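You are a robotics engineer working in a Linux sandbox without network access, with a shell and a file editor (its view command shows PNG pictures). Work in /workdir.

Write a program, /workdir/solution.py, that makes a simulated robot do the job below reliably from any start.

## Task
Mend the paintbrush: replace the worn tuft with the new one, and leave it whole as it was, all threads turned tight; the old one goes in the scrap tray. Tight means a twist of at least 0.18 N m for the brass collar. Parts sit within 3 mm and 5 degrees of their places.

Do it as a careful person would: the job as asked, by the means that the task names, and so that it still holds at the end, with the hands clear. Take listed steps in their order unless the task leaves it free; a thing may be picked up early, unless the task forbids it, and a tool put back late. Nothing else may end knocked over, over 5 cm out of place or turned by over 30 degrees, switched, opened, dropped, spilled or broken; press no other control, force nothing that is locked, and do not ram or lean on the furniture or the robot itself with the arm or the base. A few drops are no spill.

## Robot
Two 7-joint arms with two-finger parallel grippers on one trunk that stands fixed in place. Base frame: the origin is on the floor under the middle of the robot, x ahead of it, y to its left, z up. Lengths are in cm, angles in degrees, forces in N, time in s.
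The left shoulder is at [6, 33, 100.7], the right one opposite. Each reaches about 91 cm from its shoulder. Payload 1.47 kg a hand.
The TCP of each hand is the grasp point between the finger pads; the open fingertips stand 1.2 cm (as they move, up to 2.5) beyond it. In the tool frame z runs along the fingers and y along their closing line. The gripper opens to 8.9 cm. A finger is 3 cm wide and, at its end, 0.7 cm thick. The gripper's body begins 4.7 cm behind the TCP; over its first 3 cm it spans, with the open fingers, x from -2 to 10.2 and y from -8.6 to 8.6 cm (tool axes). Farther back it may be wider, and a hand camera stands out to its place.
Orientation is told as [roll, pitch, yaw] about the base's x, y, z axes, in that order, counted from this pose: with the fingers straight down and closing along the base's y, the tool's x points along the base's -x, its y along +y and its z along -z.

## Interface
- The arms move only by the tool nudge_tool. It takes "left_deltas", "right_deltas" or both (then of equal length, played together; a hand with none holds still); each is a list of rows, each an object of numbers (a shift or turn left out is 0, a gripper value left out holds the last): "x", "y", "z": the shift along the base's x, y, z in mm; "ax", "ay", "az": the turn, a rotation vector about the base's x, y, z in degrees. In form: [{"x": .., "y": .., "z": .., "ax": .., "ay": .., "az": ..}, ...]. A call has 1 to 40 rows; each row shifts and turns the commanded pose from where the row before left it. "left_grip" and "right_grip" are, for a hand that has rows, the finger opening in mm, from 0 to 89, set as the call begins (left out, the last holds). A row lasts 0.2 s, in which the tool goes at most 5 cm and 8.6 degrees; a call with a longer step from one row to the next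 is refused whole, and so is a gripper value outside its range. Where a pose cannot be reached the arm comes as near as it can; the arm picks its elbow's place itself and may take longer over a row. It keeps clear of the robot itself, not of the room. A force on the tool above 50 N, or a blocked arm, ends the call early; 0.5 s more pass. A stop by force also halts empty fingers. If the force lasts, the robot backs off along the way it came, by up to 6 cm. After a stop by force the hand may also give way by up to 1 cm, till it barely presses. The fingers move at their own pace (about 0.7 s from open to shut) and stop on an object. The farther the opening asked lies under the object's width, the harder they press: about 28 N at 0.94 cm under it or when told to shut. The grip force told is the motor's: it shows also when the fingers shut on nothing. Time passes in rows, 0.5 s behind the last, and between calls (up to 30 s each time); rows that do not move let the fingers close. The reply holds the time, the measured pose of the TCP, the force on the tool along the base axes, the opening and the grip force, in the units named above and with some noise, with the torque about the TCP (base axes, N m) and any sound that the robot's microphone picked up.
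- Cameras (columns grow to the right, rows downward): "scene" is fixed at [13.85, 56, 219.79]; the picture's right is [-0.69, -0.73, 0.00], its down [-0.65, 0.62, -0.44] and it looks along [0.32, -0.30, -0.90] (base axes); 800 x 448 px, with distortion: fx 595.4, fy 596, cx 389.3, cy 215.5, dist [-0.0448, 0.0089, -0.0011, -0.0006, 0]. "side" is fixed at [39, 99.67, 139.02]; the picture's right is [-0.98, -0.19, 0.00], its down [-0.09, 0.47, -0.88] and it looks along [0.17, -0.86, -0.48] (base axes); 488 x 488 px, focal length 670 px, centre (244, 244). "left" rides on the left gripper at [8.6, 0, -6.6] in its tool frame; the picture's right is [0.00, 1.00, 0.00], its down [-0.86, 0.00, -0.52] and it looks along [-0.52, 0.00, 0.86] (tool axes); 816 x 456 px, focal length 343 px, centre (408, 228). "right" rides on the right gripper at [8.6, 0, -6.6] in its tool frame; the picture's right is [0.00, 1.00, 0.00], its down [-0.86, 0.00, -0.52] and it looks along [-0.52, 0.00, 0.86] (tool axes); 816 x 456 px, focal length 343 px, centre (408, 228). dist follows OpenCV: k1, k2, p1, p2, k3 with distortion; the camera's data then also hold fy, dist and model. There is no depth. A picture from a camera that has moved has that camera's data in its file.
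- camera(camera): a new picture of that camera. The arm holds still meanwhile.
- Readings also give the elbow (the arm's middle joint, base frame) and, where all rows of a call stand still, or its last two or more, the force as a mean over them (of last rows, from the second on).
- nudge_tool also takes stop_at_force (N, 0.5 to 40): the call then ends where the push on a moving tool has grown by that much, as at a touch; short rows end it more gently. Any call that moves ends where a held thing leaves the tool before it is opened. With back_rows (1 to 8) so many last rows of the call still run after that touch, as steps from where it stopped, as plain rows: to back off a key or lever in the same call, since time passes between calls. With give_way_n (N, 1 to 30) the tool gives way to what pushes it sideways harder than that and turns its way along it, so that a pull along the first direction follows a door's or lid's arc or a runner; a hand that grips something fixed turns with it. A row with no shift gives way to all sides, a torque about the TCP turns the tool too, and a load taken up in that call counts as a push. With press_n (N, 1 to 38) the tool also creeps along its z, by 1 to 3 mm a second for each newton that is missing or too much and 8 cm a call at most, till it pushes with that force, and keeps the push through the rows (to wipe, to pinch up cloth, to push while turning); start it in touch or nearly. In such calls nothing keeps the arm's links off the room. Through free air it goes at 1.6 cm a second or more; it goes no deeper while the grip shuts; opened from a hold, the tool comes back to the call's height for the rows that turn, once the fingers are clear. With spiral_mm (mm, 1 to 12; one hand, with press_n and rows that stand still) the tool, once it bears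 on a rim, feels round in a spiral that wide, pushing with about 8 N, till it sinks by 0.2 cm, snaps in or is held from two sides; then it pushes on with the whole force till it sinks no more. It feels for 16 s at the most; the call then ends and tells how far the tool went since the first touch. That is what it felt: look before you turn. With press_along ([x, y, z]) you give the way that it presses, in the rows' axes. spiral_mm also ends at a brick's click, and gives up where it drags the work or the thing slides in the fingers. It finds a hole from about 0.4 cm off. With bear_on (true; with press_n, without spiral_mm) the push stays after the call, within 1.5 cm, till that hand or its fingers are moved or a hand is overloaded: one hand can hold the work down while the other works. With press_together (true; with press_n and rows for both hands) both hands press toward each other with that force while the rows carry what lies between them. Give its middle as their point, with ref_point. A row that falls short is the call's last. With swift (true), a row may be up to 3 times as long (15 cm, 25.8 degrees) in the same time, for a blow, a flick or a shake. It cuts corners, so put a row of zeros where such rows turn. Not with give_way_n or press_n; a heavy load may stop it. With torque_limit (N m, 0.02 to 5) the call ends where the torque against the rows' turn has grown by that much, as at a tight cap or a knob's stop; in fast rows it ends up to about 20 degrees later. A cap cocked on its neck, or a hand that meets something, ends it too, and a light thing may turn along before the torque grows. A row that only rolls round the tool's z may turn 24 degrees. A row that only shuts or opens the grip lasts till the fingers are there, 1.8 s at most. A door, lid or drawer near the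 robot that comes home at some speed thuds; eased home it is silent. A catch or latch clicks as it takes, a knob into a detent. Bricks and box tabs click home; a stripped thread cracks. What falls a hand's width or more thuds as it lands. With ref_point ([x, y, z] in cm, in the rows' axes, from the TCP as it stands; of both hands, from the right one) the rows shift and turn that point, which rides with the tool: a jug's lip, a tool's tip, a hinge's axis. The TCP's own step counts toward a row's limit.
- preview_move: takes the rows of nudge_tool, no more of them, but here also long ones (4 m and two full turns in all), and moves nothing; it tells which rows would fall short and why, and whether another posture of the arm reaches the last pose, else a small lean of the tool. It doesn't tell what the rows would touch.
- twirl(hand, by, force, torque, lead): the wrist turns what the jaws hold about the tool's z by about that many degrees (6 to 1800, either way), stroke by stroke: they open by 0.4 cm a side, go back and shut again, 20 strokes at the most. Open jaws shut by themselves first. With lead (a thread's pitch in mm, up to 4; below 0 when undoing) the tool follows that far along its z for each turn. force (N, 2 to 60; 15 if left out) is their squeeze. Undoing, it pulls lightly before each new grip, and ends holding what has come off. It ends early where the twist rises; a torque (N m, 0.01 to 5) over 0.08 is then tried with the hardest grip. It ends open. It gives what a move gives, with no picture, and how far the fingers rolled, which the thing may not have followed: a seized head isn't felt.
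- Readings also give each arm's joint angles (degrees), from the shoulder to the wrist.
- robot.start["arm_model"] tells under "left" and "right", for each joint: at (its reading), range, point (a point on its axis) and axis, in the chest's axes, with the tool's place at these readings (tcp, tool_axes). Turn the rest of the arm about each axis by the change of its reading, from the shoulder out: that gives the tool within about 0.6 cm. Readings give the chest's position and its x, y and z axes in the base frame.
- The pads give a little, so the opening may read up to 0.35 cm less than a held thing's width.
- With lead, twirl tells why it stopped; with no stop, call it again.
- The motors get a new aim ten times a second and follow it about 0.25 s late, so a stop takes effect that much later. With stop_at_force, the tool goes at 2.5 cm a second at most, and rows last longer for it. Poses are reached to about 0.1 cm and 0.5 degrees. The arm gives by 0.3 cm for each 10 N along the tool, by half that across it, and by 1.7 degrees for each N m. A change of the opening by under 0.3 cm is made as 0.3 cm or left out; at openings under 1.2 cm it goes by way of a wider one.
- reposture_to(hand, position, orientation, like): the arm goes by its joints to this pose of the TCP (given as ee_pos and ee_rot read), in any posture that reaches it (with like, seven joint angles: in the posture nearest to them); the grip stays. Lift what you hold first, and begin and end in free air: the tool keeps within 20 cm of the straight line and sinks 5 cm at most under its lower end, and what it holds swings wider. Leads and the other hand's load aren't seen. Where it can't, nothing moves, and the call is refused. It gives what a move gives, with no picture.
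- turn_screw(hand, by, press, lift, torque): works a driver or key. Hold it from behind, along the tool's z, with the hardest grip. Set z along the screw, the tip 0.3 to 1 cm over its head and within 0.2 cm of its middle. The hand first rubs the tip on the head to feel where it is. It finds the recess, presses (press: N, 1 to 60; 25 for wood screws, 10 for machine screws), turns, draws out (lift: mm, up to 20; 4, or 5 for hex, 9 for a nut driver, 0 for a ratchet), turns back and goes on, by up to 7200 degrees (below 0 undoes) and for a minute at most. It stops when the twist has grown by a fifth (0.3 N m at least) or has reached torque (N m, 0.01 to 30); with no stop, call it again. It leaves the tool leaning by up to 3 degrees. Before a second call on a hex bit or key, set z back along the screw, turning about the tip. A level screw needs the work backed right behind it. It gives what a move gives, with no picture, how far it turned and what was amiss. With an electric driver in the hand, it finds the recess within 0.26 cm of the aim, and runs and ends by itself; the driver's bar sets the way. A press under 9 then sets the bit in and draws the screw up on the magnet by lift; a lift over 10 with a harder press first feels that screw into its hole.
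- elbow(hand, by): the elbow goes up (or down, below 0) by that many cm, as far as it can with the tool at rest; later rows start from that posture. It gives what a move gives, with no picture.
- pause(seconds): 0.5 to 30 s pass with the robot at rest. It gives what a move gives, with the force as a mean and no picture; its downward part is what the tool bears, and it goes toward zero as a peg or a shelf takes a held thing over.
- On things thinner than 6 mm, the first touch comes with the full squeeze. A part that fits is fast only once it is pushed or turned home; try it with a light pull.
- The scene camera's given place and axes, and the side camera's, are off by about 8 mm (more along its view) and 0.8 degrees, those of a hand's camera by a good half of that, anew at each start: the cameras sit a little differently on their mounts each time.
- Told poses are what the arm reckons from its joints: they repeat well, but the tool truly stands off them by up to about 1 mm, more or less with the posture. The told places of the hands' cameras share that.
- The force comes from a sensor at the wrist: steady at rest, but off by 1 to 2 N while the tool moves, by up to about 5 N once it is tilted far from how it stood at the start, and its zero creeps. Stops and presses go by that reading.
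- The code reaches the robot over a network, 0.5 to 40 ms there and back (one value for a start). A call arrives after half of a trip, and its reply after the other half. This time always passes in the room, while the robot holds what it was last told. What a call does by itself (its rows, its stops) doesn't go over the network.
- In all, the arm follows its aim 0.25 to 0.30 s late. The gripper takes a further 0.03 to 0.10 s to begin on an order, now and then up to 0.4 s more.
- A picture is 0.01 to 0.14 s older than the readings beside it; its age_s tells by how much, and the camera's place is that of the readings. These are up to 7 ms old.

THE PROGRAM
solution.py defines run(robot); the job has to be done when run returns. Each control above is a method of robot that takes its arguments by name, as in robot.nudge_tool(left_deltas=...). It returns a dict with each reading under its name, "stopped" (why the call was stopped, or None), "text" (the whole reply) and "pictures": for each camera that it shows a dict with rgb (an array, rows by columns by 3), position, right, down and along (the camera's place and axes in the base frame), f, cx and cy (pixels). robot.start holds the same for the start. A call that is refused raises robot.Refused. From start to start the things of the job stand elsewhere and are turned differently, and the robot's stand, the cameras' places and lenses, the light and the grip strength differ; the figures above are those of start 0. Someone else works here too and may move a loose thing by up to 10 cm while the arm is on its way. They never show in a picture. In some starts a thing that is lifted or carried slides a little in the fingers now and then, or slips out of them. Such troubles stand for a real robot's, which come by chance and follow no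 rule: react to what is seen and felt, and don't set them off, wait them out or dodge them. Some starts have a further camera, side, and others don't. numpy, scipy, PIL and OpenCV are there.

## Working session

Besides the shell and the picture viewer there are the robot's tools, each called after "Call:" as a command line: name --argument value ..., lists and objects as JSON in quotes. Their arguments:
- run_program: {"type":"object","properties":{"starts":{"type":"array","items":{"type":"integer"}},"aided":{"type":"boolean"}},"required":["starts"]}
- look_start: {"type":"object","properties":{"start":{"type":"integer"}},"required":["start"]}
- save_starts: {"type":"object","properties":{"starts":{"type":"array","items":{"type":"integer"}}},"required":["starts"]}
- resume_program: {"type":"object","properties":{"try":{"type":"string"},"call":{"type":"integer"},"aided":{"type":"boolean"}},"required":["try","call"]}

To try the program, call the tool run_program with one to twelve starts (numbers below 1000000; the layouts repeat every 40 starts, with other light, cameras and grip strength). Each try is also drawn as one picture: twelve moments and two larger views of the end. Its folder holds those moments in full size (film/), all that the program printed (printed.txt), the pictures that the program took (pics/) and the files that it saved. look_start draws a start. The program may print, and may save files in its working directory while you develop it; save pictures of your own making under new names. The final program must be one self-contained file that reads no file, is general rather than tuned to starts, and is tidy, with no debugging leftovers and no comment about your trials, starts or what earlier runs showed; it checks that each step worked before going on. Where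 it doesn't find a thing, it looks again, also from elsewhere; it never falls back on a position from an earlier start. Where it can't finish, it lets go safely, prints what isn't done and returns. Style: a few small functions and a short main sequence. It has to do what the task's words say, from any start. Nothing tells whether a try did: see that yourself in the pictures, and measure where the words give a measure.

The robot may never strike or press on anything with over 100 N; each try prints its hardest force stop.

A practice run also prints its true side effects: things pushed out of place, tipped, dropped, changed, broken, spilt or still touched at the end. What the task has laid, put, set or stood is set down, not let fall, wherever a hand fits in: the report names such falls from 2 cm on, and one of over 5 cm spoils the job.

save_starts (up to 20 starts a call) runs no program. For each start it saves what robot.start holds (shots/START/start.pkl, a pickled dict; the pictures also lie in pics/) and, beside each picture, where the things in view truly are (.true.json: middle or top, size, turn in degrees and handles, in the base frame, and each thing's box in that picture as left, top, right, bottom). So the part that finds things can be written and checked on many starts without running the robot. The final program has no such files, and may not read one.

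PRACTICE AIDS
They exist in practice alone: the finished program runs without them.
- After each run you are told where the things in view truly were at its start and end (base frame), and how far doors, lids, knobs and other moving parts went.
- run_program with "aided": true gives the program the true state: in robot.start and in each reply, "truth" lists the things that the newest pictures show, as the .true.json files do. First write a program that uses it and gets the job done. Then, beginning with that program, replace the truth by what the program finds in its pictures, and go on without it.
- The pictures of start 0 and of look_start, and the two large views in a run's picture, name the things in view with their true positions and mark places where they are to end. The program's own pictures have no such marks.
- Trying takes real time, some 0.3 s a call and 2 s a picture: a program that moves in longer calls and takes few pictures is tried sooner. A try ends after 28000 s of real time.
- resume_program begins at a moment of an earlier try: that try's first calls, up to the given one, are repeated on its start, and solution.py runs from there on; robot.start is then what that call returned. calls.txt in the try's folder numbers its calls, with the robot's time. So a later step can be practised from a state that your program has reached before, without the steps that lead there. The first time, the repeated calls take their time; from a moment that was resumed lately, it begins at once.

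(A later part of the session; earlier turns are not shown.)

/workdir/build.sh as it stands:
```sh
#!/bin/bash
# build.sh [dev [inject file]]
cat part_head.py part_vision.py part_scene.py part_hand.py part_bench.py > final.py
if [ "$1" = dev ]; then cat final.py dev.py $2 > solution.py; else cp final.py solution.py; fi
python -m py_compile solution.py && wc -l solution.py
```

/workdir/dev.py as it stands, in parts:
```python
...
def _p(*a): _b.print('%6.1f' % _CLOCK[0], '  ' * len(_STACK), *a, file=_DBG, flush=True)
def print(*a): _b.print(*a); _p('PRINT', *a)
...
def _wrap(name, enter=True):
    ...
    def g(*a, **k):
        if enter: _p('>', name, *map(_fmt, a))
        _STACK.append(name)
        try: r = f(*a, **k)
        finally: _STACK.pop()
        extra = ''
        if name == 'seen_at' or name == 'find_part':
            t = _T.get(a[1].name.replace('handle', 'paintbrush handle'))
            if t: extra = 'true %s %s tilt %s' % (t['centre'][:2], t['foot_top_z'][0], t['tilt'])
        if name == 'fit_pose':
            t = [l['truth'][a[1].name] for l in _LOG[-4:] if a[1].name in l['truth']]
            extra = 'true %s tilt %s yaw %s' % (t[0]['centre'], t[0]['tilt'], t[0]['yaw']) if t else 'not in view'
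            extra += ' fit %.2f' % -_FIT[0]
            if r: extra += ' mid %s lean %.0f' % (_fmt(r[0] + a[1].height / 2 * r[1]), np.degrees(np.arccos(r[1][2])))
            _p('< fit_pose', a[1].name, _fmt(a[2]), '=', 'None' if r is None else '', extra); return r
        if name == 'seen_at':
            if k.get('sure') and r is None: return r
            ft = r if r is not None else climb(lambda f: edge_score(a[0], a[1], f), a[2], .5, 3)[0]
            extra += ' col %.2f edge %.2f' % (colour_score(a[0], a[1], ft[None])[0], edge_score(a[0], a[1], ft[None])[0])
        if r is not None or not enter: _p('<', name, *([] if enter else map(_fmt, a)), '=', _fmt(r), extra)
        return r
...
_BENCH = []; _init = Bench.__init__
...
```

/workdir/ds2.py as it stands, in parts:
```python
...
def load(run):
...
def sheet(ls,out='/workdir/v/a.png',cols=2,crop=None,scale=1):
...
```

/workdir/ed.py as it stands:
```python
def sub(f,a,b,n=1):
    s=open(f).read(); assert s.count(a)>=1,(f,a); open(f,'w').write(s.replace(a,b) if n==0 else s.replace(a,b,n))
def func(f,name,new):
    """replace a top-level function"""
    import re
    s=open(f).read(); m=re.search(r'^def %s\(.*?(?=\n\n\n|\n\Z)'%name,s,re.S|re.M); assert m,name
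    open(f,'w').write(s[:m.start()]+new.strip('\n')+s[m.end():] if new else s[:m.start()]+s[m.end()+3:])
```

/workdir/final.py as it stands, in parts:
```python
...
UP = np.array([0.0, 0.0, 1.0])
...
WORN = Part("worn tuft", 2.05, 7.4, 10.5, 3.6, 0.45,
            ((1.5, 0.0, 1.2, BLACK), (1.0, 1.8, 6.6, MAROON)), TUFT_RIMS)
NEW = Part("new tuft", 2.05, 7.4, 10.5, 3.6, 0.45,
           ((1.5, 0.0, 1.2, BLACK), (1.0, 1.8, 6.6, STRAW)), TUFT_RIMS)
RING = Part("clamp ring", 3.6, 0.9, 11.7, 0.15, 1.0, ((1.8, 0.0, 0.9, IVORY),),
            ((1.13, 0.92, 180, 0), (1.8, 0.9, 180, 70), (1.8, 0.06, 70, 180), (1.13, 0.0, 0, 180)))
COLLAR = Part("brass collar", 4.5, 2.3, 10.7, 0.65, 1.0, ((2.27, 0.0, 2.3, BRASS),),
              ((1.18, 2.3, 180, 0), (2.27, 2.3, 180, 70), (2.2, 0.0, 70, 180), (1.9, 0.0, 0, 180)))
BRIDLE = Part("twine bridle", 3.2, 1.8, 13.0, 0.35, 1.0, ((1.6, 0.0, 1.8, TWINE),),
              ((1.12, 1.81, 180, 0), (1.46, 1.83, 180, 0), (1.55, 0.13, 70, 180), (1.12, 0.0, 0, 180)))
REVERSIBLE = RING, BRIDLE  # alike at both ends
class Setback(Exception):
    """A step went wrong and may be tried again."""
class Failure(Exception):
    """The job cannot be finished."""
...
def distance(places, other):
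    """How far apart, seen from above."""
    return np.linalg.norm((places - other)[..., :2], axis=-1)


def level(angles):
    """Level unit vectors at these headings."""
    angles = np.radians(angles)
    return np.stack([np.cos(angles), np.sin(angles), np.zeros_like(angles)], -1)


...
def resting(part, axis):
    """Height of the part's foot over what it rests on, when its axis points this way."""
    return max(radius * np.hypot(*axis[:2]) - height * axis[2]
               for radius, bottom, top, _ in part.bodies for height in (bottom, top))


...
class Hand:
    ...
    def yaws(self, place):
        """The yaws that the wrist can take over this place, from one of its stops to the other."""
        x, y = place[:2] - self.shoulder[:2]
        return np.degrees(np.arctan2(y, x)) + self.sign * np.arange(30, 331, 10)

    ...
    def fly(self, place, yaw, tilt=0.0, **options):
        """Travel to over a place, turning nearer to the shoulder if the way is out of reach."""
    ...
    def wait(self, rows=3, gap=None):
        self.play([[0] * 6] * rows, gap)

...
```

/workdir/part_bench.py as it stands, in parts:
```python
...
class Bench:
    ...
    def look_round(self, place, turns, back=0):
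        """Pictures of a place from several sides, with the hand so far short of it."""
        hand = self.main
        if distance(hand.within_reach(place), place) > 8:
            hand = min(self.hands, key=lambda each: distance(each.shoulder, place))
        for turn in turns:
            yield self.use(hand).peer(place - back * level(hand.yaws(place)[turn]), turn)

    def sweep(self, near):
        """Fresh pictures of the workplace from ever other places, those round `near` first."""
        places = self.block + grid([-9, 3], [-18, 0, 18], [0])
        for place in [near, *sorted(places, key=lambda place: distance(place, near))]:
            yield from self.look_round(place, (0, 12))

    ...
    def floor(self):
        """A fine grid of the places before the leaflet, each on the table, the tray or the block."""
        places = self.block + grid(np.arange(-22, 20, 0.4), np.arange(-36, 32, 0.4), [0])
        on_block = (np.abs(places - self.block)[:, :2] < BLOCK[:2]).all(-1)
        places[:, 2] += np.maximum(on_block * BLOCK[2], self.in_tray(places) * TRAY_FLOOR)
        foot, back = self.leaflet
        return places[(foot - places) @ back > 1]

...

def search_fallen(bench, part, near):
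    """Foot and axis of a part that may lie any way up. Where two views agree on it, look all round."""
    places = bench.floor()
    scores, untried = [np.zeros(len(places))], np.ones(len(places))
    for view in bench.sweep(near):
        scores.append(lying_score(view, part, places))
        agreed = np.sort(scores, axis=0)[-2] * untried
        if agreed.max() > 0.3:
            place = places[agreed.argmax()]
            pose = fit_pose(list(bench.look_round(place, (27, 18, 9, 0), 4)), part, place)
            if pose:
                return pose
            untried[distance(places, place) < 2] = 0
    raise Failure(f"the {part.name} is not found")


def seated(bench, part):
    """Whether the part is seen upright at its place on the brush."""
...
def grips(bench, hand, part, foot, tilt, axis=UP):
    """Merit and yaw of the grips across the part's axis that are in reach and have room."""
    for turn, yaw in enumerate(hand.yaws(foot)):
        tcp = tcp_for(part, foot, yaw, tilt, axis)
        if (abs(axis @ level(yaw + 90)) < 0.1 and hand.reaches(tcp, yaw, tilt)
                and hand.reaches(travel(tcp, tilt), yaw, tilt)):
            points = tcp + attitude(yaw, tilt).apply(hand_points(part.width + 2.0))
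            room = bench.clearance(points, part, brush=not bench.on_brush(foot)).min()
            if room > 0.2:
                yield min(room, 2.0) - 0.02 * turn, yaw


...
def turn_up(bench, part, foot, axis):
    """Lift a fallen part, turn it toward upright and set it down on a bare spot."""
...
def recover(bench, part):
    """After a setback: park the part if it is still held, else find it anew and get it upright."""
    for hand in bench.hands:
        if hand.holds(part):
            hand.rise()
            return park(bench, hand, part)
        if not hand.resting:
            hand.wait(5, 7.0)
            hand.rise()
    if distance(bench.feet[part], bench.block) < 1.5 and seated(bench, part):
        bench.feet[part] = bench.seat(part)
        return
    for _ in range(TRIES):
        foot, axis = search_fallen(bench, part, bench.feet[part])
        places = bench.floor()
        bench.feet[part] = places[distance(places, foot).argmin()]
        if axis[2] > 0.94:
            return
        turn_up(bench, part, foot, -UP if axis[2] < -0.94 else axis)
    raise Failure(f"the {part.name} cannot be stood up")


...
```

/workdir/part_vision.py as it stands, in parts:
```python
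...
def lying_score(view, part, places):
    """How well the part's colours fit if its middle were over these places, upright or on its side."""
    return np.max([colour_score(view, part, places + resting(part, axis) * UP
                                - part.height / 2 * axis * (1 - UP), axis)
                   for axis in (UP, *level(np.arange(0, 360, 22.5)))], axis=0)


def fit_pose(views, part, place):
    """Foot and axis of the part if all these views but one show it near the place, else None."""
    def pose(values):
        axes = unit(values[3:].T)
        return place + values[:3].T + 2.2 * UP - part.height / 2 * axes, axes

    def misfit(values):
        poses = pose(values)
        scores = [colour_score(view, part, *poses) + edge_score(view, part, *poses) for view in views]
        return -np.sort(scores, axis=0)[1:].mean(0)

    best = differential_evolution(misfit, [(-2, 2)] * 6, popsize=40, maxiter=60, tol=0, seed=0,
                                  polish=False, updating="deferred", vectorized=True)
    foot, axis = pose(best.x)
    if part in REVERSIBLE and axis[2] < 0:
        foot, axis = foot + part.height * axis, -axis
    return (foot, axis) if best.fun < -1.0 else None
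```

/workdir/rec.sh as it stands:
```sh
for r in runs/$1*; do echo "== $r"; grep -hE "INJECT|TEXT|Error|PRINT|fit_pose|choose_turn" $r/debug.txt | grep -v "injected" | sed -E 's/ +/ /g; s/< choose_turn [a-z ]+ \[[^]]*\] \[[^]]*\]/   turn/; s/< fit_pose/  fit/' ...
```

```bash
cd /workdir && bash rec.sh 032
```

```text
== runs/032_start310
 32.7 INJECT lay twine bridle [-7.6 3.6 0. ] -179
 87.5   fit twine bridle [51.92, -4.13, 74.0] = true [51.9, -4.2, 75.5] tilt 90 yaw 88.0 fit 1.49 mid [51.86, -4.14, 75.58] lean 89
 87.5    turn = (right 1.63 -30 50.00) 
 163.9   fit twine bridle [49.12, -8.53, 74.0] = true [49.0, -8.8, 74.9] tilt 0 yaw 15.0 fit 1.53 mid [48.91, -8.75, 74.71] lean 4
 257.2 INJECT lay brass collar [-10.9 -13.3 0. ] -186
 314.2   fit brass collar [48.33, -22.12, 74.0] = true [48.8, -22.2, 76.3] tilt 90 yaw 84.0 fit 1.43 mid [48.82, -22.13, 76.32] lean 91
 314.2    turn = (left -11.49 -30 50.00) 
 429.1   fit brass collar [49.93, -16.92, 74.0] = true [49.8, -17.0, 75.1] tilt 0 yaw -64.0 fit 1.55 mid [49.74, -16.83, 75.25] lean 5
 476.5 INJECT lay worn tuft [-3.1 9.3 0. ] -157
 535.2   fit worn tuft [57.53, 1.48, 74.0] = true [57.6, 1.7, 75.2] tilt 96 yaw 104.0 fit 1.27 mid [57.56, 1.76, 75.03] lean 100
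 535.2 PRINT Stopped: the fallen worn tuft cannot be gripped. Not done: put the worn tuft in the scrap tray; set in the new tuft; put back the clamp ring; screw the brass collar tight; put b
== runs/032_start311
 34.3 INJECT lay twine bridle [-7.2 -3.9 0. ] 163
 91.3   fit twine bridle [53.18, -0.92, 74.0] = true [53.2, -0.9, 75.6] tilt 90 yaw 71.0 fit 1.44 mid [53.18, -0.88, 75.61] lean 89
 91.3 PRINT Stopped: the fallen twine bridle cannot be gripped. Not done: take off the twine bridle; unscrew the brass collar; take off the clamp ring; put the worn tuft in the scrap tray; s
== runs/032_start312
 32.4 INJECT lay twine bridle [-8.3 7. 0. ] 114
 91.0   fit twine bridle [57.07, 8.26, 74.0] = true [56.9, 8.0, 75.6] tilt 90 yaw 22.0 fit 1.51 mid [56.99, 8.07, 75.74] lean 89
 91.0    turn = (left 294.57 10 -30.00) 
 178.1   fit twine bridle [52.27, 1.06, 74.0] = true [52.4, 1.0, 74.9] tilt 180 yaw 112.0 fit 1.52 mid [52.45, 1.01, 74.69] lean 4
 277.6 INJECT lay brass collar [-4.4 -8.5 0. ] 194
 330.1   fit brass collar [60.3, -7.7, 74.0] = true [60.4, -7.6, 76.3] tilt 90 yaw -77.0 fit 1.41 mid [60.47, -7.53, 76.36] lean 91
 330.1    turn = (left 14.09 -30 50.00) 
 405.6   fit brass collar [55.9, -7.7, 74.0] = true [56.0, -8.0, 75.1] tilt 0 yaw 46.0 fit 1.58 mid [56.09, -7.84, 75.22] lean 4
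 454.9 INJECT lay worn tuft [2.6 9.4 0. ] 120
 513.7   fit worn tuft [68.7, 12.7, 74.0] = true [68.6, 12.7, 75.2] tilt 96 yaw 14.0 fit 1.25 mid [68.75, 12.61, 75.13] lean 100
 513.7    turn = (left 109.71 50 -30.00) 
 537.6 PRINT Trying again: the left hand was stopped in row 1 (left hand): the force on the tool changed by as much as was asked; the commanded pose now lies on the row's line, as far along 
 575.0   fit worn tuft [68.7, 12.7, 74.0] = true [68.6, 12.7, 75.2] tilt 96 yaw 14.0 fit 1.23 mid [68.74, 12.63, 75.04] lean 101
 575.0    turn = (left 109.74 50 -30.00) 
 592.0 PRINT Trying again: the left hand was stopped in row 8 (left hand): the force on the tool changed by as much as was asked; the commanded pose now lies on the row's line, as far along 
 631.0   fit worn tuft [68.7, 12.7, 74.0] = true [68.6, 12.7, 75.2] tilt 96 yaw 14.0 fit 1.20 mid [68.64, 12.67, 75.34] lean 96
 631.0    turn = (left 109.77 50 -30.00) 
 701.7   fit worn tuft [48.7, 8.3, 74.0] = true [48.6, 8.1, 77.7] tilt 0 yaw -33.0 fit 1.27 mid [48.69, 8.2, 77.64] lean 2
 776.4 INJECT lay new tuft [ 3.8 11.5 0. ] -174
 850.6   fit new tuft [69.9, 13.9, 74.0] = true [68.9, 12.3, 75.2] tilt 96 yaw -87.0 fit 1.32 mid [68.96, 12.3, 75.12] lean 98
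 850.6    turn = (right 4.33 -30 50.00) 
 940.3   fit new tuft [49.5, 7.5, 74.0] = true [49.4, 7.5, 77.7] tilt 0 yaw -132.0 fit 1.29 mid [49.54, 7.58, 77.57] lean 1
1021.1 PRINT Trying again: the brass collar is not between the fingers.
1048.8   fit brass collar [65.5, -8.5, 74.0] = true [65.2, -8.4, 75.1] tilt 0 yaw 45.0 fit 1.65 mid [65.29, -8.37, 75.29] lean 2
1082.1 INJECT drop brass collar [0.9 3.7 0. ]
1122.8   fit brass collar [69.5, 15.1, 74.0] = true [69.0, 15.1, 75.1] tilt 0 yaw 42.0 fit 1.58 mid [69.06, 15.08, 75.26] lean 4
1143.6 TEXT ['stopped in row 5 (left hand): the held thing left the tool; the commanded pose is now the measured one'] [69.02, 15.16, 82.86] [-3.4, 48.3, 29.0, 74.6, -24.0, 62.9, -137.9]
1143.6 PRINT Trying again: the brass collar slipped out.
1169.9   fit brass collar [69.1, 14.7, 74.0] = true [69.1, 14.6, 75.1] tilt 0 yaw 42.0 fit 1.59 mid [69.14, 14.64, 75.31] lean 4
1325.3 INJECT lay twine bridle [-8.8 -0.1 0. ] 137
1371.8   fit twine bridle [55.85, 1.43, 74.0] = true [56.0, 1.2, 75.6] tilt 90 yaw -132.0 fit 1.55 mid [56.06, 1.25, 75.74] lean 90
1371.8    turn = (left 137.77 20 50.00) 
1446.8   fit twine bridle [52.25, 3.03, 74.0] = true [52.5, 2.9, 74.9] tilt 0 yaw -169.0 fit 1.52 mid [52.54, 2.92, 74.69] lean 6
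1480.2 PRINT The brush is mended.
== runs/032_start313
 33.6 INJECT lay twine bridle [ 3.5 -9.3 0. ] -81
 85.1   fit twine bridle [63.16, -14.22, 74.0] = true [63.1, -13.8, 75.6] tilt 90 yaw -172.0 fit 1.47 mid [63.07, -13.97, 75.67] lean 89
 85.1    turn = (right -80.72 50 -30.00) 
 159.8   fit twine bridle [68.36, -37.02, 74.0] = true [49.3, -5.2, 74.9] tilt 0 yaw -72.0 fit 1.08 mid [68.88, -37.17, 74.58] lean 85
 159.8 PRINT Stopped: the fallen twine bridle cannot be gripped. Not done: take off the twine bridle; unscrew the brass collar; take off the clamp ring; put the worn tuft in the scrap tray; 
```

```bash
cd /workdir && sed -n '/ 513.7/,/ 660/p' runs/032_start312/debug.txt | cut -c1-170 | head -24; python - <<'E'
from ds2 import *
L=load('032_start312')
ls=[l for l in L if 495<l['t']<515][-2:]+[l for l in L if 620<l['t']<635][-2:]
sheet(ls)
print([ (l['t'],l['truth'].get('scrap tray',{}).get('centre')) for l in L if 430<l['t']<720 and 'scrap tray' in l['truth']][::3])
E
awk '$2>513 && $2<540' runs/032_start312/calls.txt
```

```text
 513.7      < fit_pose worn tuft [68.7, 12.7, 74.0] =  true [68.6, 12.7, 75.2] tilt 96 yaw 14.0 fit 1.25 mid [68.75, 12.61, 75.13] lean 100
 513.7    < search_fallen = ([70.2, 9.27, 75.79] [-0.39, 0.9, -0.18]) 
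 513.7    > turn_up  worn tuft [70.2, 9.27, 75.79] [-0.39, 0.9, -0.18]
 513.7      < choose_turn  worn tuft [70.2, 9.27, 75.79] [-0.39, 0.9, -0.18] = (left 109.71 50 -30.00) 
 537.6  PRINT Trying again: the left hand was stopped in row 1 (left hand): the force on the tool changed by as much as was asked; the commanded pose now lies on the row'
 537.6  > recover  worn tuft
 542.6    > search_fallen  worn tuft [70.3, 9.1, 74.0]
 575.0      < fit_pose worn tuft [68.7, 12.7, 74.0] =  true [68.6, 12.7, 75.2] tilt 96 yaw 14.0 fit 1.23 mid [68.74, 12.63, 75.04] lean 101
 575.0    < search_fallen = ([70.19, 9.3, 75.73] [-0.39, 0.9, -0.19]) 
 575.0    > turn_up  worn tuft [70.19, 9.3, 75.73] [-0.39, 0.9, -0.19]
 575.0      < choose_turn  worn tuft [70.19, 9.3, 75.73] [-0.39, 0.9, -0.19] = (left 109.74 50 -30.00) 
 592.0  PRINT Trying again: the left hand was stopped in row 8 (left hand): the force on the tool changed by as much as was asked; the commanded pose now lies on the row'
 592.0  > recover  worn tuft
 597.2    > search_fallen  worn tuft [70.3, 9.5, 74.0]
 631.0      < fit_pose worn tuft [68.7, 12.7, 74.0] =  true [68.6, 12.7, 75.2] tilt 96 yaw 14.0 fit 1.20 mid [68.64, 12.67, 75.34] lean 96
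 631.0    < search_fallen = ([70.2, 9.34, 75.75] [-0.42, 0.9, -0.11]) 
 631.0    > turn_up  worn tuft [70.2, 9.34, 75.75] [-0.42, 0.9, -0.11]
 631.0      < choose_turn  worn tuft [70.2, 9.34, 75.75] [-0.42, 0.9, -0.11] = (left 109.77 50 -30.00) 
 668.6      < lower worn tuft [48.35, 8.1, 79.9] 0.34
 676.3    > search_fallen  worn tuft [49.1, 8.1, 74.0]
 701.7      < fit_pose worn tuft [48.7, 8.3, 74.0] =  true [48.6, 8.1, 77.7] tilt 0 yaw -33.0 fit 1.27 mid [48.69, 8.2, 77.64] lean 2
 701.7    < search_fallen = ([48.62, 8.08, 73.94] [0.02, 0.03, 1.0]) 
 701.7  > scrap  worn tuft
 701.7    > search_tray  [59.4, 18.42, 74.0]
[(446.5, [60.0, 18.3, 75.3]), (491.5, [60.0, 18.3, 75.3]), (507.4, [60.0, 18.3, 75.3]), (550.9, [58.9, 18.7, 75.3]), (568.7, [58.9, 18.7, 75.3]), (605.7, [58.9, 18.7, 75.3]), (624.7, [58.9, 18.7, 75.3]), (678.5, [58.9, 18.7, 75.3]), (695.4, [58.9, 18.7, 75.3]), (705.8, [58.9, 18.7, 75.3])]
252 513.7 s nudge_tool
253 513.7 s camera
254 518.0 s nudge_tool
255 521.7 s nudge_tool
256 524.1 s nudge_tool
257 524.8 s nudge_tool
258 525.6 s nudge_tool
259 526.4 s nudge_tool
260 527.2 s nudge_tool
261 535.5 s nudge_tool
262 536.3 s nudge_tool
263 537.6 s nudge_tool
264 539.4 s nudge_tool
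```

View /workdir/v/a.png

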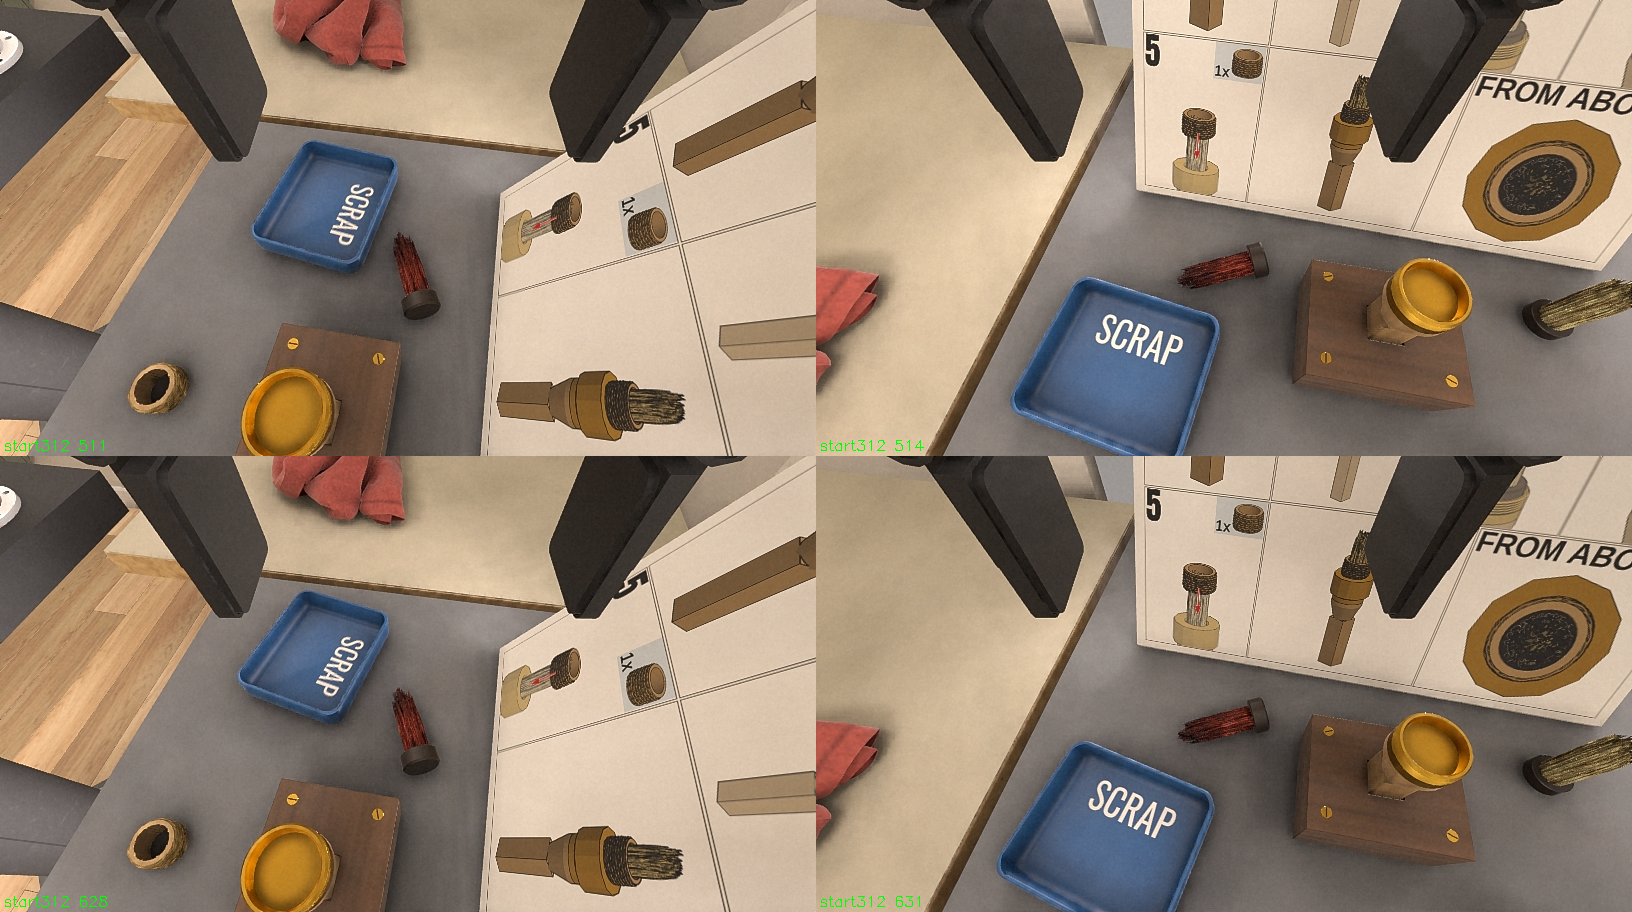

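```bash
cd /workdir && python - <<'E'
from ed import *
sub('part_vision.py','''    foot, axis = pose(best.x)
    if part in REVERSIBLE and axis[2] < 0:
        foot, axis = foot + part.height * axis, -axis
    return (foot, axis) if best.fun < -1.0 else None
''','''    if -best.fun < (1.05 if part in (WORN, NEW) else 1.22):
        return None
    foot, axis = pose(best.x)
    if part in REVERSIBLE and axis[2] < 0:
        foot, axis = foot + part.height * axis, -axis
    return foot, np.sign(axis[2]) * UP if abs(axis[2]) > 0.94 else axis
''')
func('part_bench.py','search_fallen','''
def search_fallen(bench, part, near):
    """Foot and axis of a part that may lie any way up. Where two views agree on it, look all round."""
    places = bench.floor()
    scores, likely = [np.zeros(len(places))], 1 - 0.01 * distance(places, near)
    for view in bench.sweep(near):
        scores.append(lying_score(view, part, places))
        agreed = np.sort(scores, axis=0)[-2] * likely
        place = places[agreed.argmax()]
        pose = agreed.max() > 0.25 and fit_pose(list(bench.look_round(place, (27, 18, 9, 0), 4)), part, place)
        if pose:
            foot, axis = pose
            gaps = places + resting(part, axis) * UP - foot
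            return foot + gaps[np.linalg.norm(gaps, axis=-1).argmin()] * UP, axis
        likely[distance(places, place) < 2] = 0
    raise Failure(f"the {part.name} is not found")
''')
sub('part_bench.py','''        foot, axis = search_fallen(bench, part, bench.feet[part])
        places = bench.floor()
        bench.feet[part] = places[distance(places, foot).argmin()]
        if axis[2] > 0.94:
            return
        turn_up(bench, part, foot, -UP if axis[2] < -0.94 else axis)
''','''        bench.feet[part], axis = search_fallen(bench, part, bench.feet[part])
        if axis[2] == 1:
            return
        turn_up(bench, part, bench.feet[part], axis)
''')
sub('part_bench.py','if room > 0.2:','if room > 0.1:')
sub('part_bench.py','''        place = places[agreed.argmax()]
        pose = agreed.max() > 0.25 and fit_pose(list(bench.look_round(place, (27, 18, 9, 0), 4)), part, place)
        if pose:
            foot, axis = pose
            gaps = places + resting(part, axis) * UP - foot
            return foot + gaps[np.linalg.norm(gaps, axis=-1).argmin()] * UP, axis
        likely[distance(places, place) < 2] = 0
''','''        if agreed.max() > 0.25:
            place = places[agreed.argmax()]
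            foot, axis = fit_pose(list(bench.look_round(place, (27, 18, 9, 0), back=4)), part, place)
            if foot is not None:
                gaps = places + resting(part, axis) * UP - foot
                return foot + gaps[np.linalg.norm(gaps, axis=-1).argmin()] * UP, axis
            likely[distance(places, place) < 2] = 0
''')
sub('part_vision.py','''else 1.22):
        return None
''','''else 1.22):
        return None, None
''')
sub('dev.py',"            if r: extra += ' mid","            if r[0] is not None: extra += ' mid")
sub('dev.py',"'None' if r is None else '', extra); return r","'None' if r[0] is None else '', extra); return r")
E
cat > inj3.py <<'E'

# natural drops near the brush, to practise the recovery
_lift = Hand.lift; _DONE = {}; _RNG = []
def _lift2(hand, part):
    _lift(hand, part)
    bench = _BENCH[0]
    if not _RNG: _RNG.append(np.random.default_rng(int(abs(bench.feet[NEW][0]) * 1000)))
    rng = _RNG[0]; key = (part.name, _STACK[0])
    allowed = {COLLAR: 2, RING: 1, BRIDLE: int(_STACK[0] == 'mount')}.get(part, 0)
    if 'turn_up' in _STACK or _DONE.get(key, 0) >= allowed: return
    _DONE[key] = _DONE.get(key, 0) + 1
    goal = bench.block + rng.uniform(1.5, 7) * level(rng.uniform(70, 290))
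    _p('INJECT drop', part.name, np.round(goal - bench.block, 1))
    hand.fly(goal, hand.yaws(goal)[rng.integers(0, 12)], rng.uniform(-10, 10), within=.5)
    hand.wait(5, part.width + .6)
    raise Setback('injected')
Hand.lift = _lift2
E
./build.sh dev inj3.py
```

```text
1088 solution.py
```

Call:
run_program --starts '[314,315,316,317,318,319]' --aided true

```text
start 314: the program ran to its end; ended at 369 s after 177 calls; force stops 0; side effects: mop collar is still touched; picture: runs/033_start314/film.png
truly, at the start (base frame, cm): new tuft middle [52.3, 0.2, 77.7], turned 7.0 degrees; twine bridle middle [60.0, -9.0, 87.9], turned -90.0 degrees; brass collar middle [60.0, -9.0, 85.8], turned -90.0 degrees; worn tuft middle [60.0, -9.0, 88.2], turned -90.0 degrees; scrap tray top [61.3, 10.3, 74.4], turned -86.0 degrees; paintbrush handle middle [60.0, -9.0, 79.9], turned -90.0 degrees; scrap tray middle [61.3, 10.3, 75.3], turned -86.0 degrees; madder red t-shirt middle [48.2, 40.4, 76.6], its own corners (two of the hem, then the upper outer ends) [[50.0, 39.7, 74.1], [46.6, 45.5, 74.1], [44.4, 49.1, 74.5], [54.8, 33.1, 74.1]], the middle of its top edge [48.2, 51.9, 74.1], 24% lying open
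truly, at the end (base frame, cm): new tuft middle [52.3, 0.2, 77.7], turned 7.0 degrees; clamp ring middle [60.0, -9.0, 86.1], turned -96.0 degrees; twine bridle middle [49.1, -9.0, 74.9], turned -105.0 degrees; brass collar middle [2.5, -17.2, 6.9], turned 114.0 degrees; worn tuft middle [60.0, -9.0, 88.2], turned -91.0 degrees; scrap tray top [61.3, 10.3, 74.4], turned -86.0 degrees; madder red t-shirt middle [48.2, 40.4, 76.6], its own corners (two of the hem, then the upper outer ends) [[50.0, 39.7, 74.1], [46.6, 45.5, 74.1], [44.4, 49.1, 74.5], [54.8, 33.1, 74.1]], the middle of its top edge [48.2, 51.9, 74.1], 24% lying open; brush stock middle [51.1, -53.0, 75.1], turned -90.0 degrees; locking peg middle [64.1, -46.9, 76.5], turned -90.0 degrees; locking peg middle [64.1, -55.1, 76.5], turned -90.0 degrees; short cane middle [68.7, -51.0, 77.8], turned -90.0 degrees; short cane middle [68.7, -46.9, 77.8], turned -90.0 degrees; short cane middle [68.7, -55.1, 77.8], turned -90.0 degrees; short cane middle [68.7, -42.8, 77.8], turned -90.0 degrees; short cane middle [68.7, -59.2, 77.8], turned -90.0 degrees; rake brush leaflet middle [84.4, -70.0, 87.3], turned -90.0 degrees
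Trying again: injected.
Stopped: the brass collar is not found. Not done: unscrew the brass collar; take off the clamp ring; put the worn tuft in the scrap tray; set in the new tuft; put back the clamp ring; screw the brass collar tight; put back the twine bridle.

start 315: the program ran to its end; ended at 219 s after 138 calls; force stops 0; side effects: mop bridle on the floor; picture: runs/033_start315/film.png
truly, at the start (base frame, cm): new tuft middle [68.7, -6.4, 77.7], turned 140.0 degrees; twine bridle middle [65.0, 6.0, 87.9], turned -90.0 degrees; brass collar middle [65.0, 6.0, 85.8], turned -90.0 degrees; worn tuft middle [65.0, 6.0, 88.2], turned -90.0 degrees; scrap tray top [57.9, 22.7, 74.4], turned -98.0 degrees; scrap tray middle [57.9, 22.7, 75.3], turned -98.0 degrees; paintbrush handle middle [65.0, 6.0, 79.9], turned -90.0 degrees
truly, at the end (base frame, cm): new tuft middle [68.7, -6.4, 77.7], turned 140.0 degrees; clamp ring middle [64.9, 5.9, 86.1], turned -90.0 degrees; twine bridle middle [42.8, -2.4, 0.9], turned 176.0 degrees; brass collar middle [63.3, 12.6, 76.2], turned 170.0 degrees; worn tuft middle [65.0, 6.0, 88.2], turned -90.0 degrees; scrap tray top [57.9, 22.7, 74.4], turned -98.0 degrees; madder red t-shirt middle [53.2, 55.4, 76.6], its own corners (two of the hem, then the upper outer ends) [[55.0, 54.6, 74.1], [51.6, 60.5, 74.1], [49.4, 64.1, 74.5], [59.8, 48.1, 74.1]], the middle of its top edge [53.2, 66.9, 74.1], 24% lying open; brush stock middle [56.1, -38.0, 75.1], turned -90.0 degrees; locking peg middle [69.1, -40.1, 76.5], turned -90.0 degrees; short cane middle [73.7, -44.2, 77.8], turned -90.0 degrees; short cane middle [73.7, -40.1, 77.8], turned -90.0 degrees; locking peg middle [69.1, -31.9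, 76.5], turned -90.0 degrees; brush yoke middle [57.0, -73.0, 74.5], turned -87.0 degrees; short cane middle [73.7, -36.0, 77.8], turned -90.0 degrees; short cane middle [73.7, -31.9, 77.8], turned -90.0 degrees; scrap tray middle [57.9, 22.7, 75.3], turned -98.0 degrees
Trying again: injected.
Trying again: the brass collar is not between the fingers.
Stopped: the fallen brass collar cannot be gripped. Not done: unscrew the brass collar; take off the clamp ring; put the worn tuft in the scrap tray; set in the new tuft; put back the clamp ring; screw the brass collar tight; put back the twine bridle.

start 316: the program ran to its end; ended at 1210 s after 640 calls; force stops 0; side effects: mop collar on the floor; picture: runs/033_start316/film.png
truly, at the start (base frame, cm): new tuft middle [59.9, -17.4, 77.7], turned -74.0 degrees; twine bridle middle [60.0, 1.0, 87.9], turned -90.0 degrees; brass collar middle [60.0, 1.0, 85.8], turned -90.0 degrees; worn tuft middle [60.0, 1.0, 88.2], turned -90.0 degrees; scrap tray top [57.0, 19.3, 74.4], turned -78.0 degrees; paintbrush handle middle [60.0, 1.0, 79.9], turned -90.0 degrees; scrap tray middle [57.0, 19.3, 75.3], turned -78.0 degrees
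truly, at the end (base frame, cm): new tuft middle [60.0, 1.0, 88.2], turned -58.0 degrees; clamp ring middle [60.0, 0.9, 86.1], turned -138.0 degrees; twine bridle middle [48.6, 1.2, 74.9], turned -98.0 degrees; brass collar middle [24.6, 17.3, 1.1], turned 128.0 degrees; worn tuft middle [57.0, 19.8, 78.1], turned -74.0 degrees; scrap tray top [57.0, 19.3, 74.4], turned -78.0 degrees; madder red t-shirt middle [48.2, 50.4, 76.6], its own corners (two of the hem, then the upper outer ends) [[50.0, 49.7, 74.1], [46.6, 55.5, 74.1], [44.4, 59.1, 74.5], [54.8, 43.1, 74.1]], the middle of its top edge [48.1, 61.9, 74.1], 24% lying open; brush stock middle [51.1, -43.0, 75.1], turned -90.0 degrees; locking peg middle [64.1, -45.1, 76.5], turned -90.0 degrees; short cane middle [68.7, -49.2, 77.8], turned -90.0 degrees; short cane middle [68.7, -45.1, 77.8], turned -90.0 degrees; locking peg middle [64.1, -36.9, 76.5], turned -90.0 degrees; short cane middle [68.7, -41.0, 77.8], turned -90.0 degrees; short cane middle [68.7, -36.9, 77.8], turned -90.0 degrees; short cane middle [68.7, -32.8, 77.8], turned -90.0 degrees; brush yoke middle [52.0, -78.0, 74.5], turned -87.0 degrees
Trying again: injected.
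Trying again: injected.
Trying again: injected.
Trying again: injected.
Stopped: the brass collar is not found. Not done: screw the brass collar tight; put back the twine bridle.

start 317: the program ran to its end; ended at 528 s after 258 calls; force stops 0; side effects: none; picture: runs/033_start317/film.png
truly, at the start (base frame, cm): new tuft middle [64.4, -18.4, 77.7], turned -128.0 degrees; twine bridle middle [60.0, -9.0, 87.9], turned -90.0 degrees; brass collar middle [60.0, -9.0, 85.8], turned -90.0 degrees; worn tuft middle [60.0, -9.0, 88.2], turned -90.0 degrees; scrap tray top [49.4, 3.8, 74.4], turned -106.0 degrees; paintbrush handle middle [60.0, -9.0, 79.9], turned -90.0 degrees; scrap tray middle [49.4, 3.8, 75.3], turned -106.0 degrees
truly, at the end (base frame, cm): new tuft middle [64.4, -18.4, 77.7], turned -128.0 degrees; clamp ring middle [52.4, 30.5, 75.1], turned -15.0 degrees; twine bridle middle [49.0, -9.9, 74.9], turned -86.0 degrees; brass collar middle [59.4, 4.0, 75.1], turned -64.0 degrees; worn tuft middle [60.0, -9.0, 88.2], turned -91.0 degrees; brush stock middle [51.1, -53.0, 75.1], turned -90.0 degrees; madder red t-shirt middle [48.2, 40.4, 76.5], its own corners (two of the hem, then the upper outer ends) [[50.0, 39.6, 74.1], [46.6, 45.5, 74.1], [44.4, 49.1, 74.5], [55.1, 33.2, 74.1]], the middle of its top edge [48.2, 51.9, 74.1], 24% lying open; locking peg middle [64.1, -46.9, 76.5], turned -90.0 degrees; locking peg middle [64.1, -55.1, 76.5], turned -90.0 degrees; short cane middle [68.7, -51.0, 77.8], turned -90.0 degrees; short cane middle [68.7, -46.9, 77.8], turned -90.0 degrees; short cane middle [68.7, -55.1, 77.8], turned -90.0 degrees; short cane middle [68.7, -42.8, 77.8], turned -90.0 degrees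; short cane middle [68.7, -59.2, 77.8], turned -90.0 degrees; rake brush leaflet middle [84.4, -70.0, 87.3], turned -90.0 degrees
Trying again: injected.
Trying again: injected.
Stopped: the fallen clamp ring cannot be gripped. Not done: take off the clamp ring; put the worn tuft in the scrap tray; set in the new tuft; put back the clamp ring; screw the brass collar tight; put back the twine bridle.

start 318: the program ran to its end; ended at 372 s after 188 calls; force stops 0; side effects: none; picture: runs/033_start318/film.png
truly, at the start (base frame, cm): new tuft middle [45.5, -12.9, 77.7], turned 150.0 degrees; twine bridle middle [60.0, 1.0, 87.9], turned -90.0 degrees; brass collar middle [60.0, 1.0, 85.8], turned -90.0 degrees; worn tuft middle [60.0, 1.0, 88.2], turned -90.0 degrees; scrap tray top [61.5, 19.9, 74.4], turned -93.0 degrees; paintbrush handle middle [60.0, 1.0, 79.9], turned -90.0 degrees; scrap tray middle [61.5, 19.9, 75.3], turned -93.0 degrees; locking peg middle [64.1, -36.9, 76.5], turned -90.0 degrees; short cane middle [68.7, -32.8, 77.8], turned -90.0 degrees; paintbrush leaflet middle [80.2, -8.4, 87.3], turned -86.0 degrees; madder red t-shirt middle [48.2, 50.4, 76.6], its own corners (two of the hem, then the upper outer ends) [[50.0, 49.6, 74.1], [46.6, 55.5, 74.1], [44.4, 59.1, 74.5], [54.8, 43.1, 74.1]], the middle of its top edge [48.2, 61.9, 74.1], 24% lying open; brush stock middle [51.1, -43.0, 75.1], turned -90.0 degrees; short cane middle [68.7, -36.9, 77.8], turned -90.0 degrees
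truly, at the end (base frame, cm): new tuft middle [45.5, -12.9, 77.7], turned 150.0 degrees; clamp ring middle [60.0, 1.0, 86.1], turned -89.0 degrees; twine bridle middle [48.9, 1.0, 74.9], turned -97.0 degrees; brass collar middle [41.3, -38.2, 75.1], turned 29.0 degrees; worn tuft middle [60.0, 1.0, 88.2], turned -90.0 degrees; scrap tray top [61.5, 19.9, 74.4], turned -93.0 degrees; madder red t-shirt middle [48.2, 50.4, 76.6], its own corners (two of the hem, then the upper outer ends) [[50.0, 49.6, 74.1], [46.6, 55.5, 74.1], [44.4, 59.1, 74.5], [54.8, 43.1, 74.1]], the middle of its top edge [48.2, 61.9, 74.1], 24% lying open; brush stock middle [51.0, -43.8, 75.1], turned -85.0 degrees; locking peg middle [64.1, -45.1, 76.5], turned -90.0 degrees; short cane middle [68.7, -49.2, 77.8], turned -90.0 degrees; short cane middle [68.7, -45.1, 77.8], turned -90.0 degrees; locking peg middle [64.1, -36.9, 76.5], turned -90.0 degrees; short cane middle [68.7, -41.0, 77.8], turned -90.0 degrees; short cane middle [68.7, -36.9, 77.8], turned -90.0 degrees; short cane middle [68.7, -32.8, 77.8], turned -90.0 degrees; brush yoke middle [52.0, -78.0, 74.5], turned -87.0 degrees
Trying again: injected.
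Stopped: the brass collar is not found. Not done: unscrew the brass collar; take off the clamp ring; put the worn tuft in the scrap tray; set in the new tuft; put back the clamp ring; screw the brass collar tight; put back the twine bridle.

start 319: the program ran to its end; ended at 391 s after 192 calls; force stops 0; side effects: mop collar on the floor; picture: runs/033_start319/film.png
truly, at the start (base frame, cm): new tuft middle [69.0, -6.9, 77.7], turned 72.0 degrees; twine bridle middle [65.0, 1.0, 87.9], turned -90.0 degrees; brass collar middle [65.0, 1.0, 85.8], turned -90.0 degrees; worn tuft middle [65.0, 1.0, 88.2], turned -90.0 degrees; scrap tray top [62.9, 17.3, 74.4], turned -104.0 degrees; scrap tray middle [62.9, 17.3, 75.3], turned -104.0 degrees; paintbrush handle middle [65.0, 1.0, 79.9], turned -90.0 degrees; brush stock middle [56.1, -43.0, 75.1], turned -90.0 degrees; madder red t-shirt middle [53.2, 50.4, 76.6], its own corners (two of the hem, then the upper outer ends) [[55.0, 49.7, 74.1], [51.6, 55.5, 74.1], [49.4, 59.1, 74.5], [59.8, 43.1, 74.1]], the middle of its top edge [53.1, 61.9, 74.1], 24% lying open; locking peg middle [69.1, -36.9, 76.5], turned -90.0 degrees
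truly, at the end (base frame, cm): new tuft middle [69.0, -6.9, 77.7], turned 72.0 degrees; clamp ring middle [65.1, 1.2, 86.1], turned -88.0 degrees; twine bridle middle [54.0, 1.0, 74.9], turned -95.0 degrees; brass collar middle [-34.9, 131.6, 1.1], turned 144.0 degrees; worn tuft middle [65.0, 1.0, 88.2], turned -90.0 degrees; scrap tray top [62.9, 17.3, 74.4], turned -104.0 degrees; madder red t-shirt middle [53.2, 50.4, 76.6], its own corners (two of the hem, then the upper outer ends) [[55.0, 49.7, 74.1], [51.6, 55.5, 74.1], [49.4, 59.1, 74.5], [59.8, 43.1, 74.1]], the middle of its top edge [53.1, 61.9, 74.1], 24% lying open; brush stock middle [56.1, -43.0, 75.1], turned -90.0 degrees; locking peg middle [69.1, -45.1, 76.5], turned -90.0 degrees; locking peg middle [69.1, -36.9, 76.5], turned -90.0 degrees; short cane middle [73.7, -49.2, 77.8], turned -90.0 degrees; short cane middle [73.7, -45.1, 77.8], turned -90.0 degrees; short cane middle [73.7, -41.0, 77.8], turned -90.0 degrees; short cane middle [73.7, -36.9, 77.8], turned -90.0 degrees; short cane middle [73.7, -32.8, 77.8], turned -90.0 degrees; brush yoke middle [57.0, -78.0, 74.5], turned -87.0 degrees
Trying again: injected.
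Stopped: the brass collar is not found. Not done: unscrew the brass collar; take off the clamp ring; put the worn tuft in the scrap tray; set in the new tuft; put back the clamp ring; screw the brass collar tight; put back the twine bridle.
```

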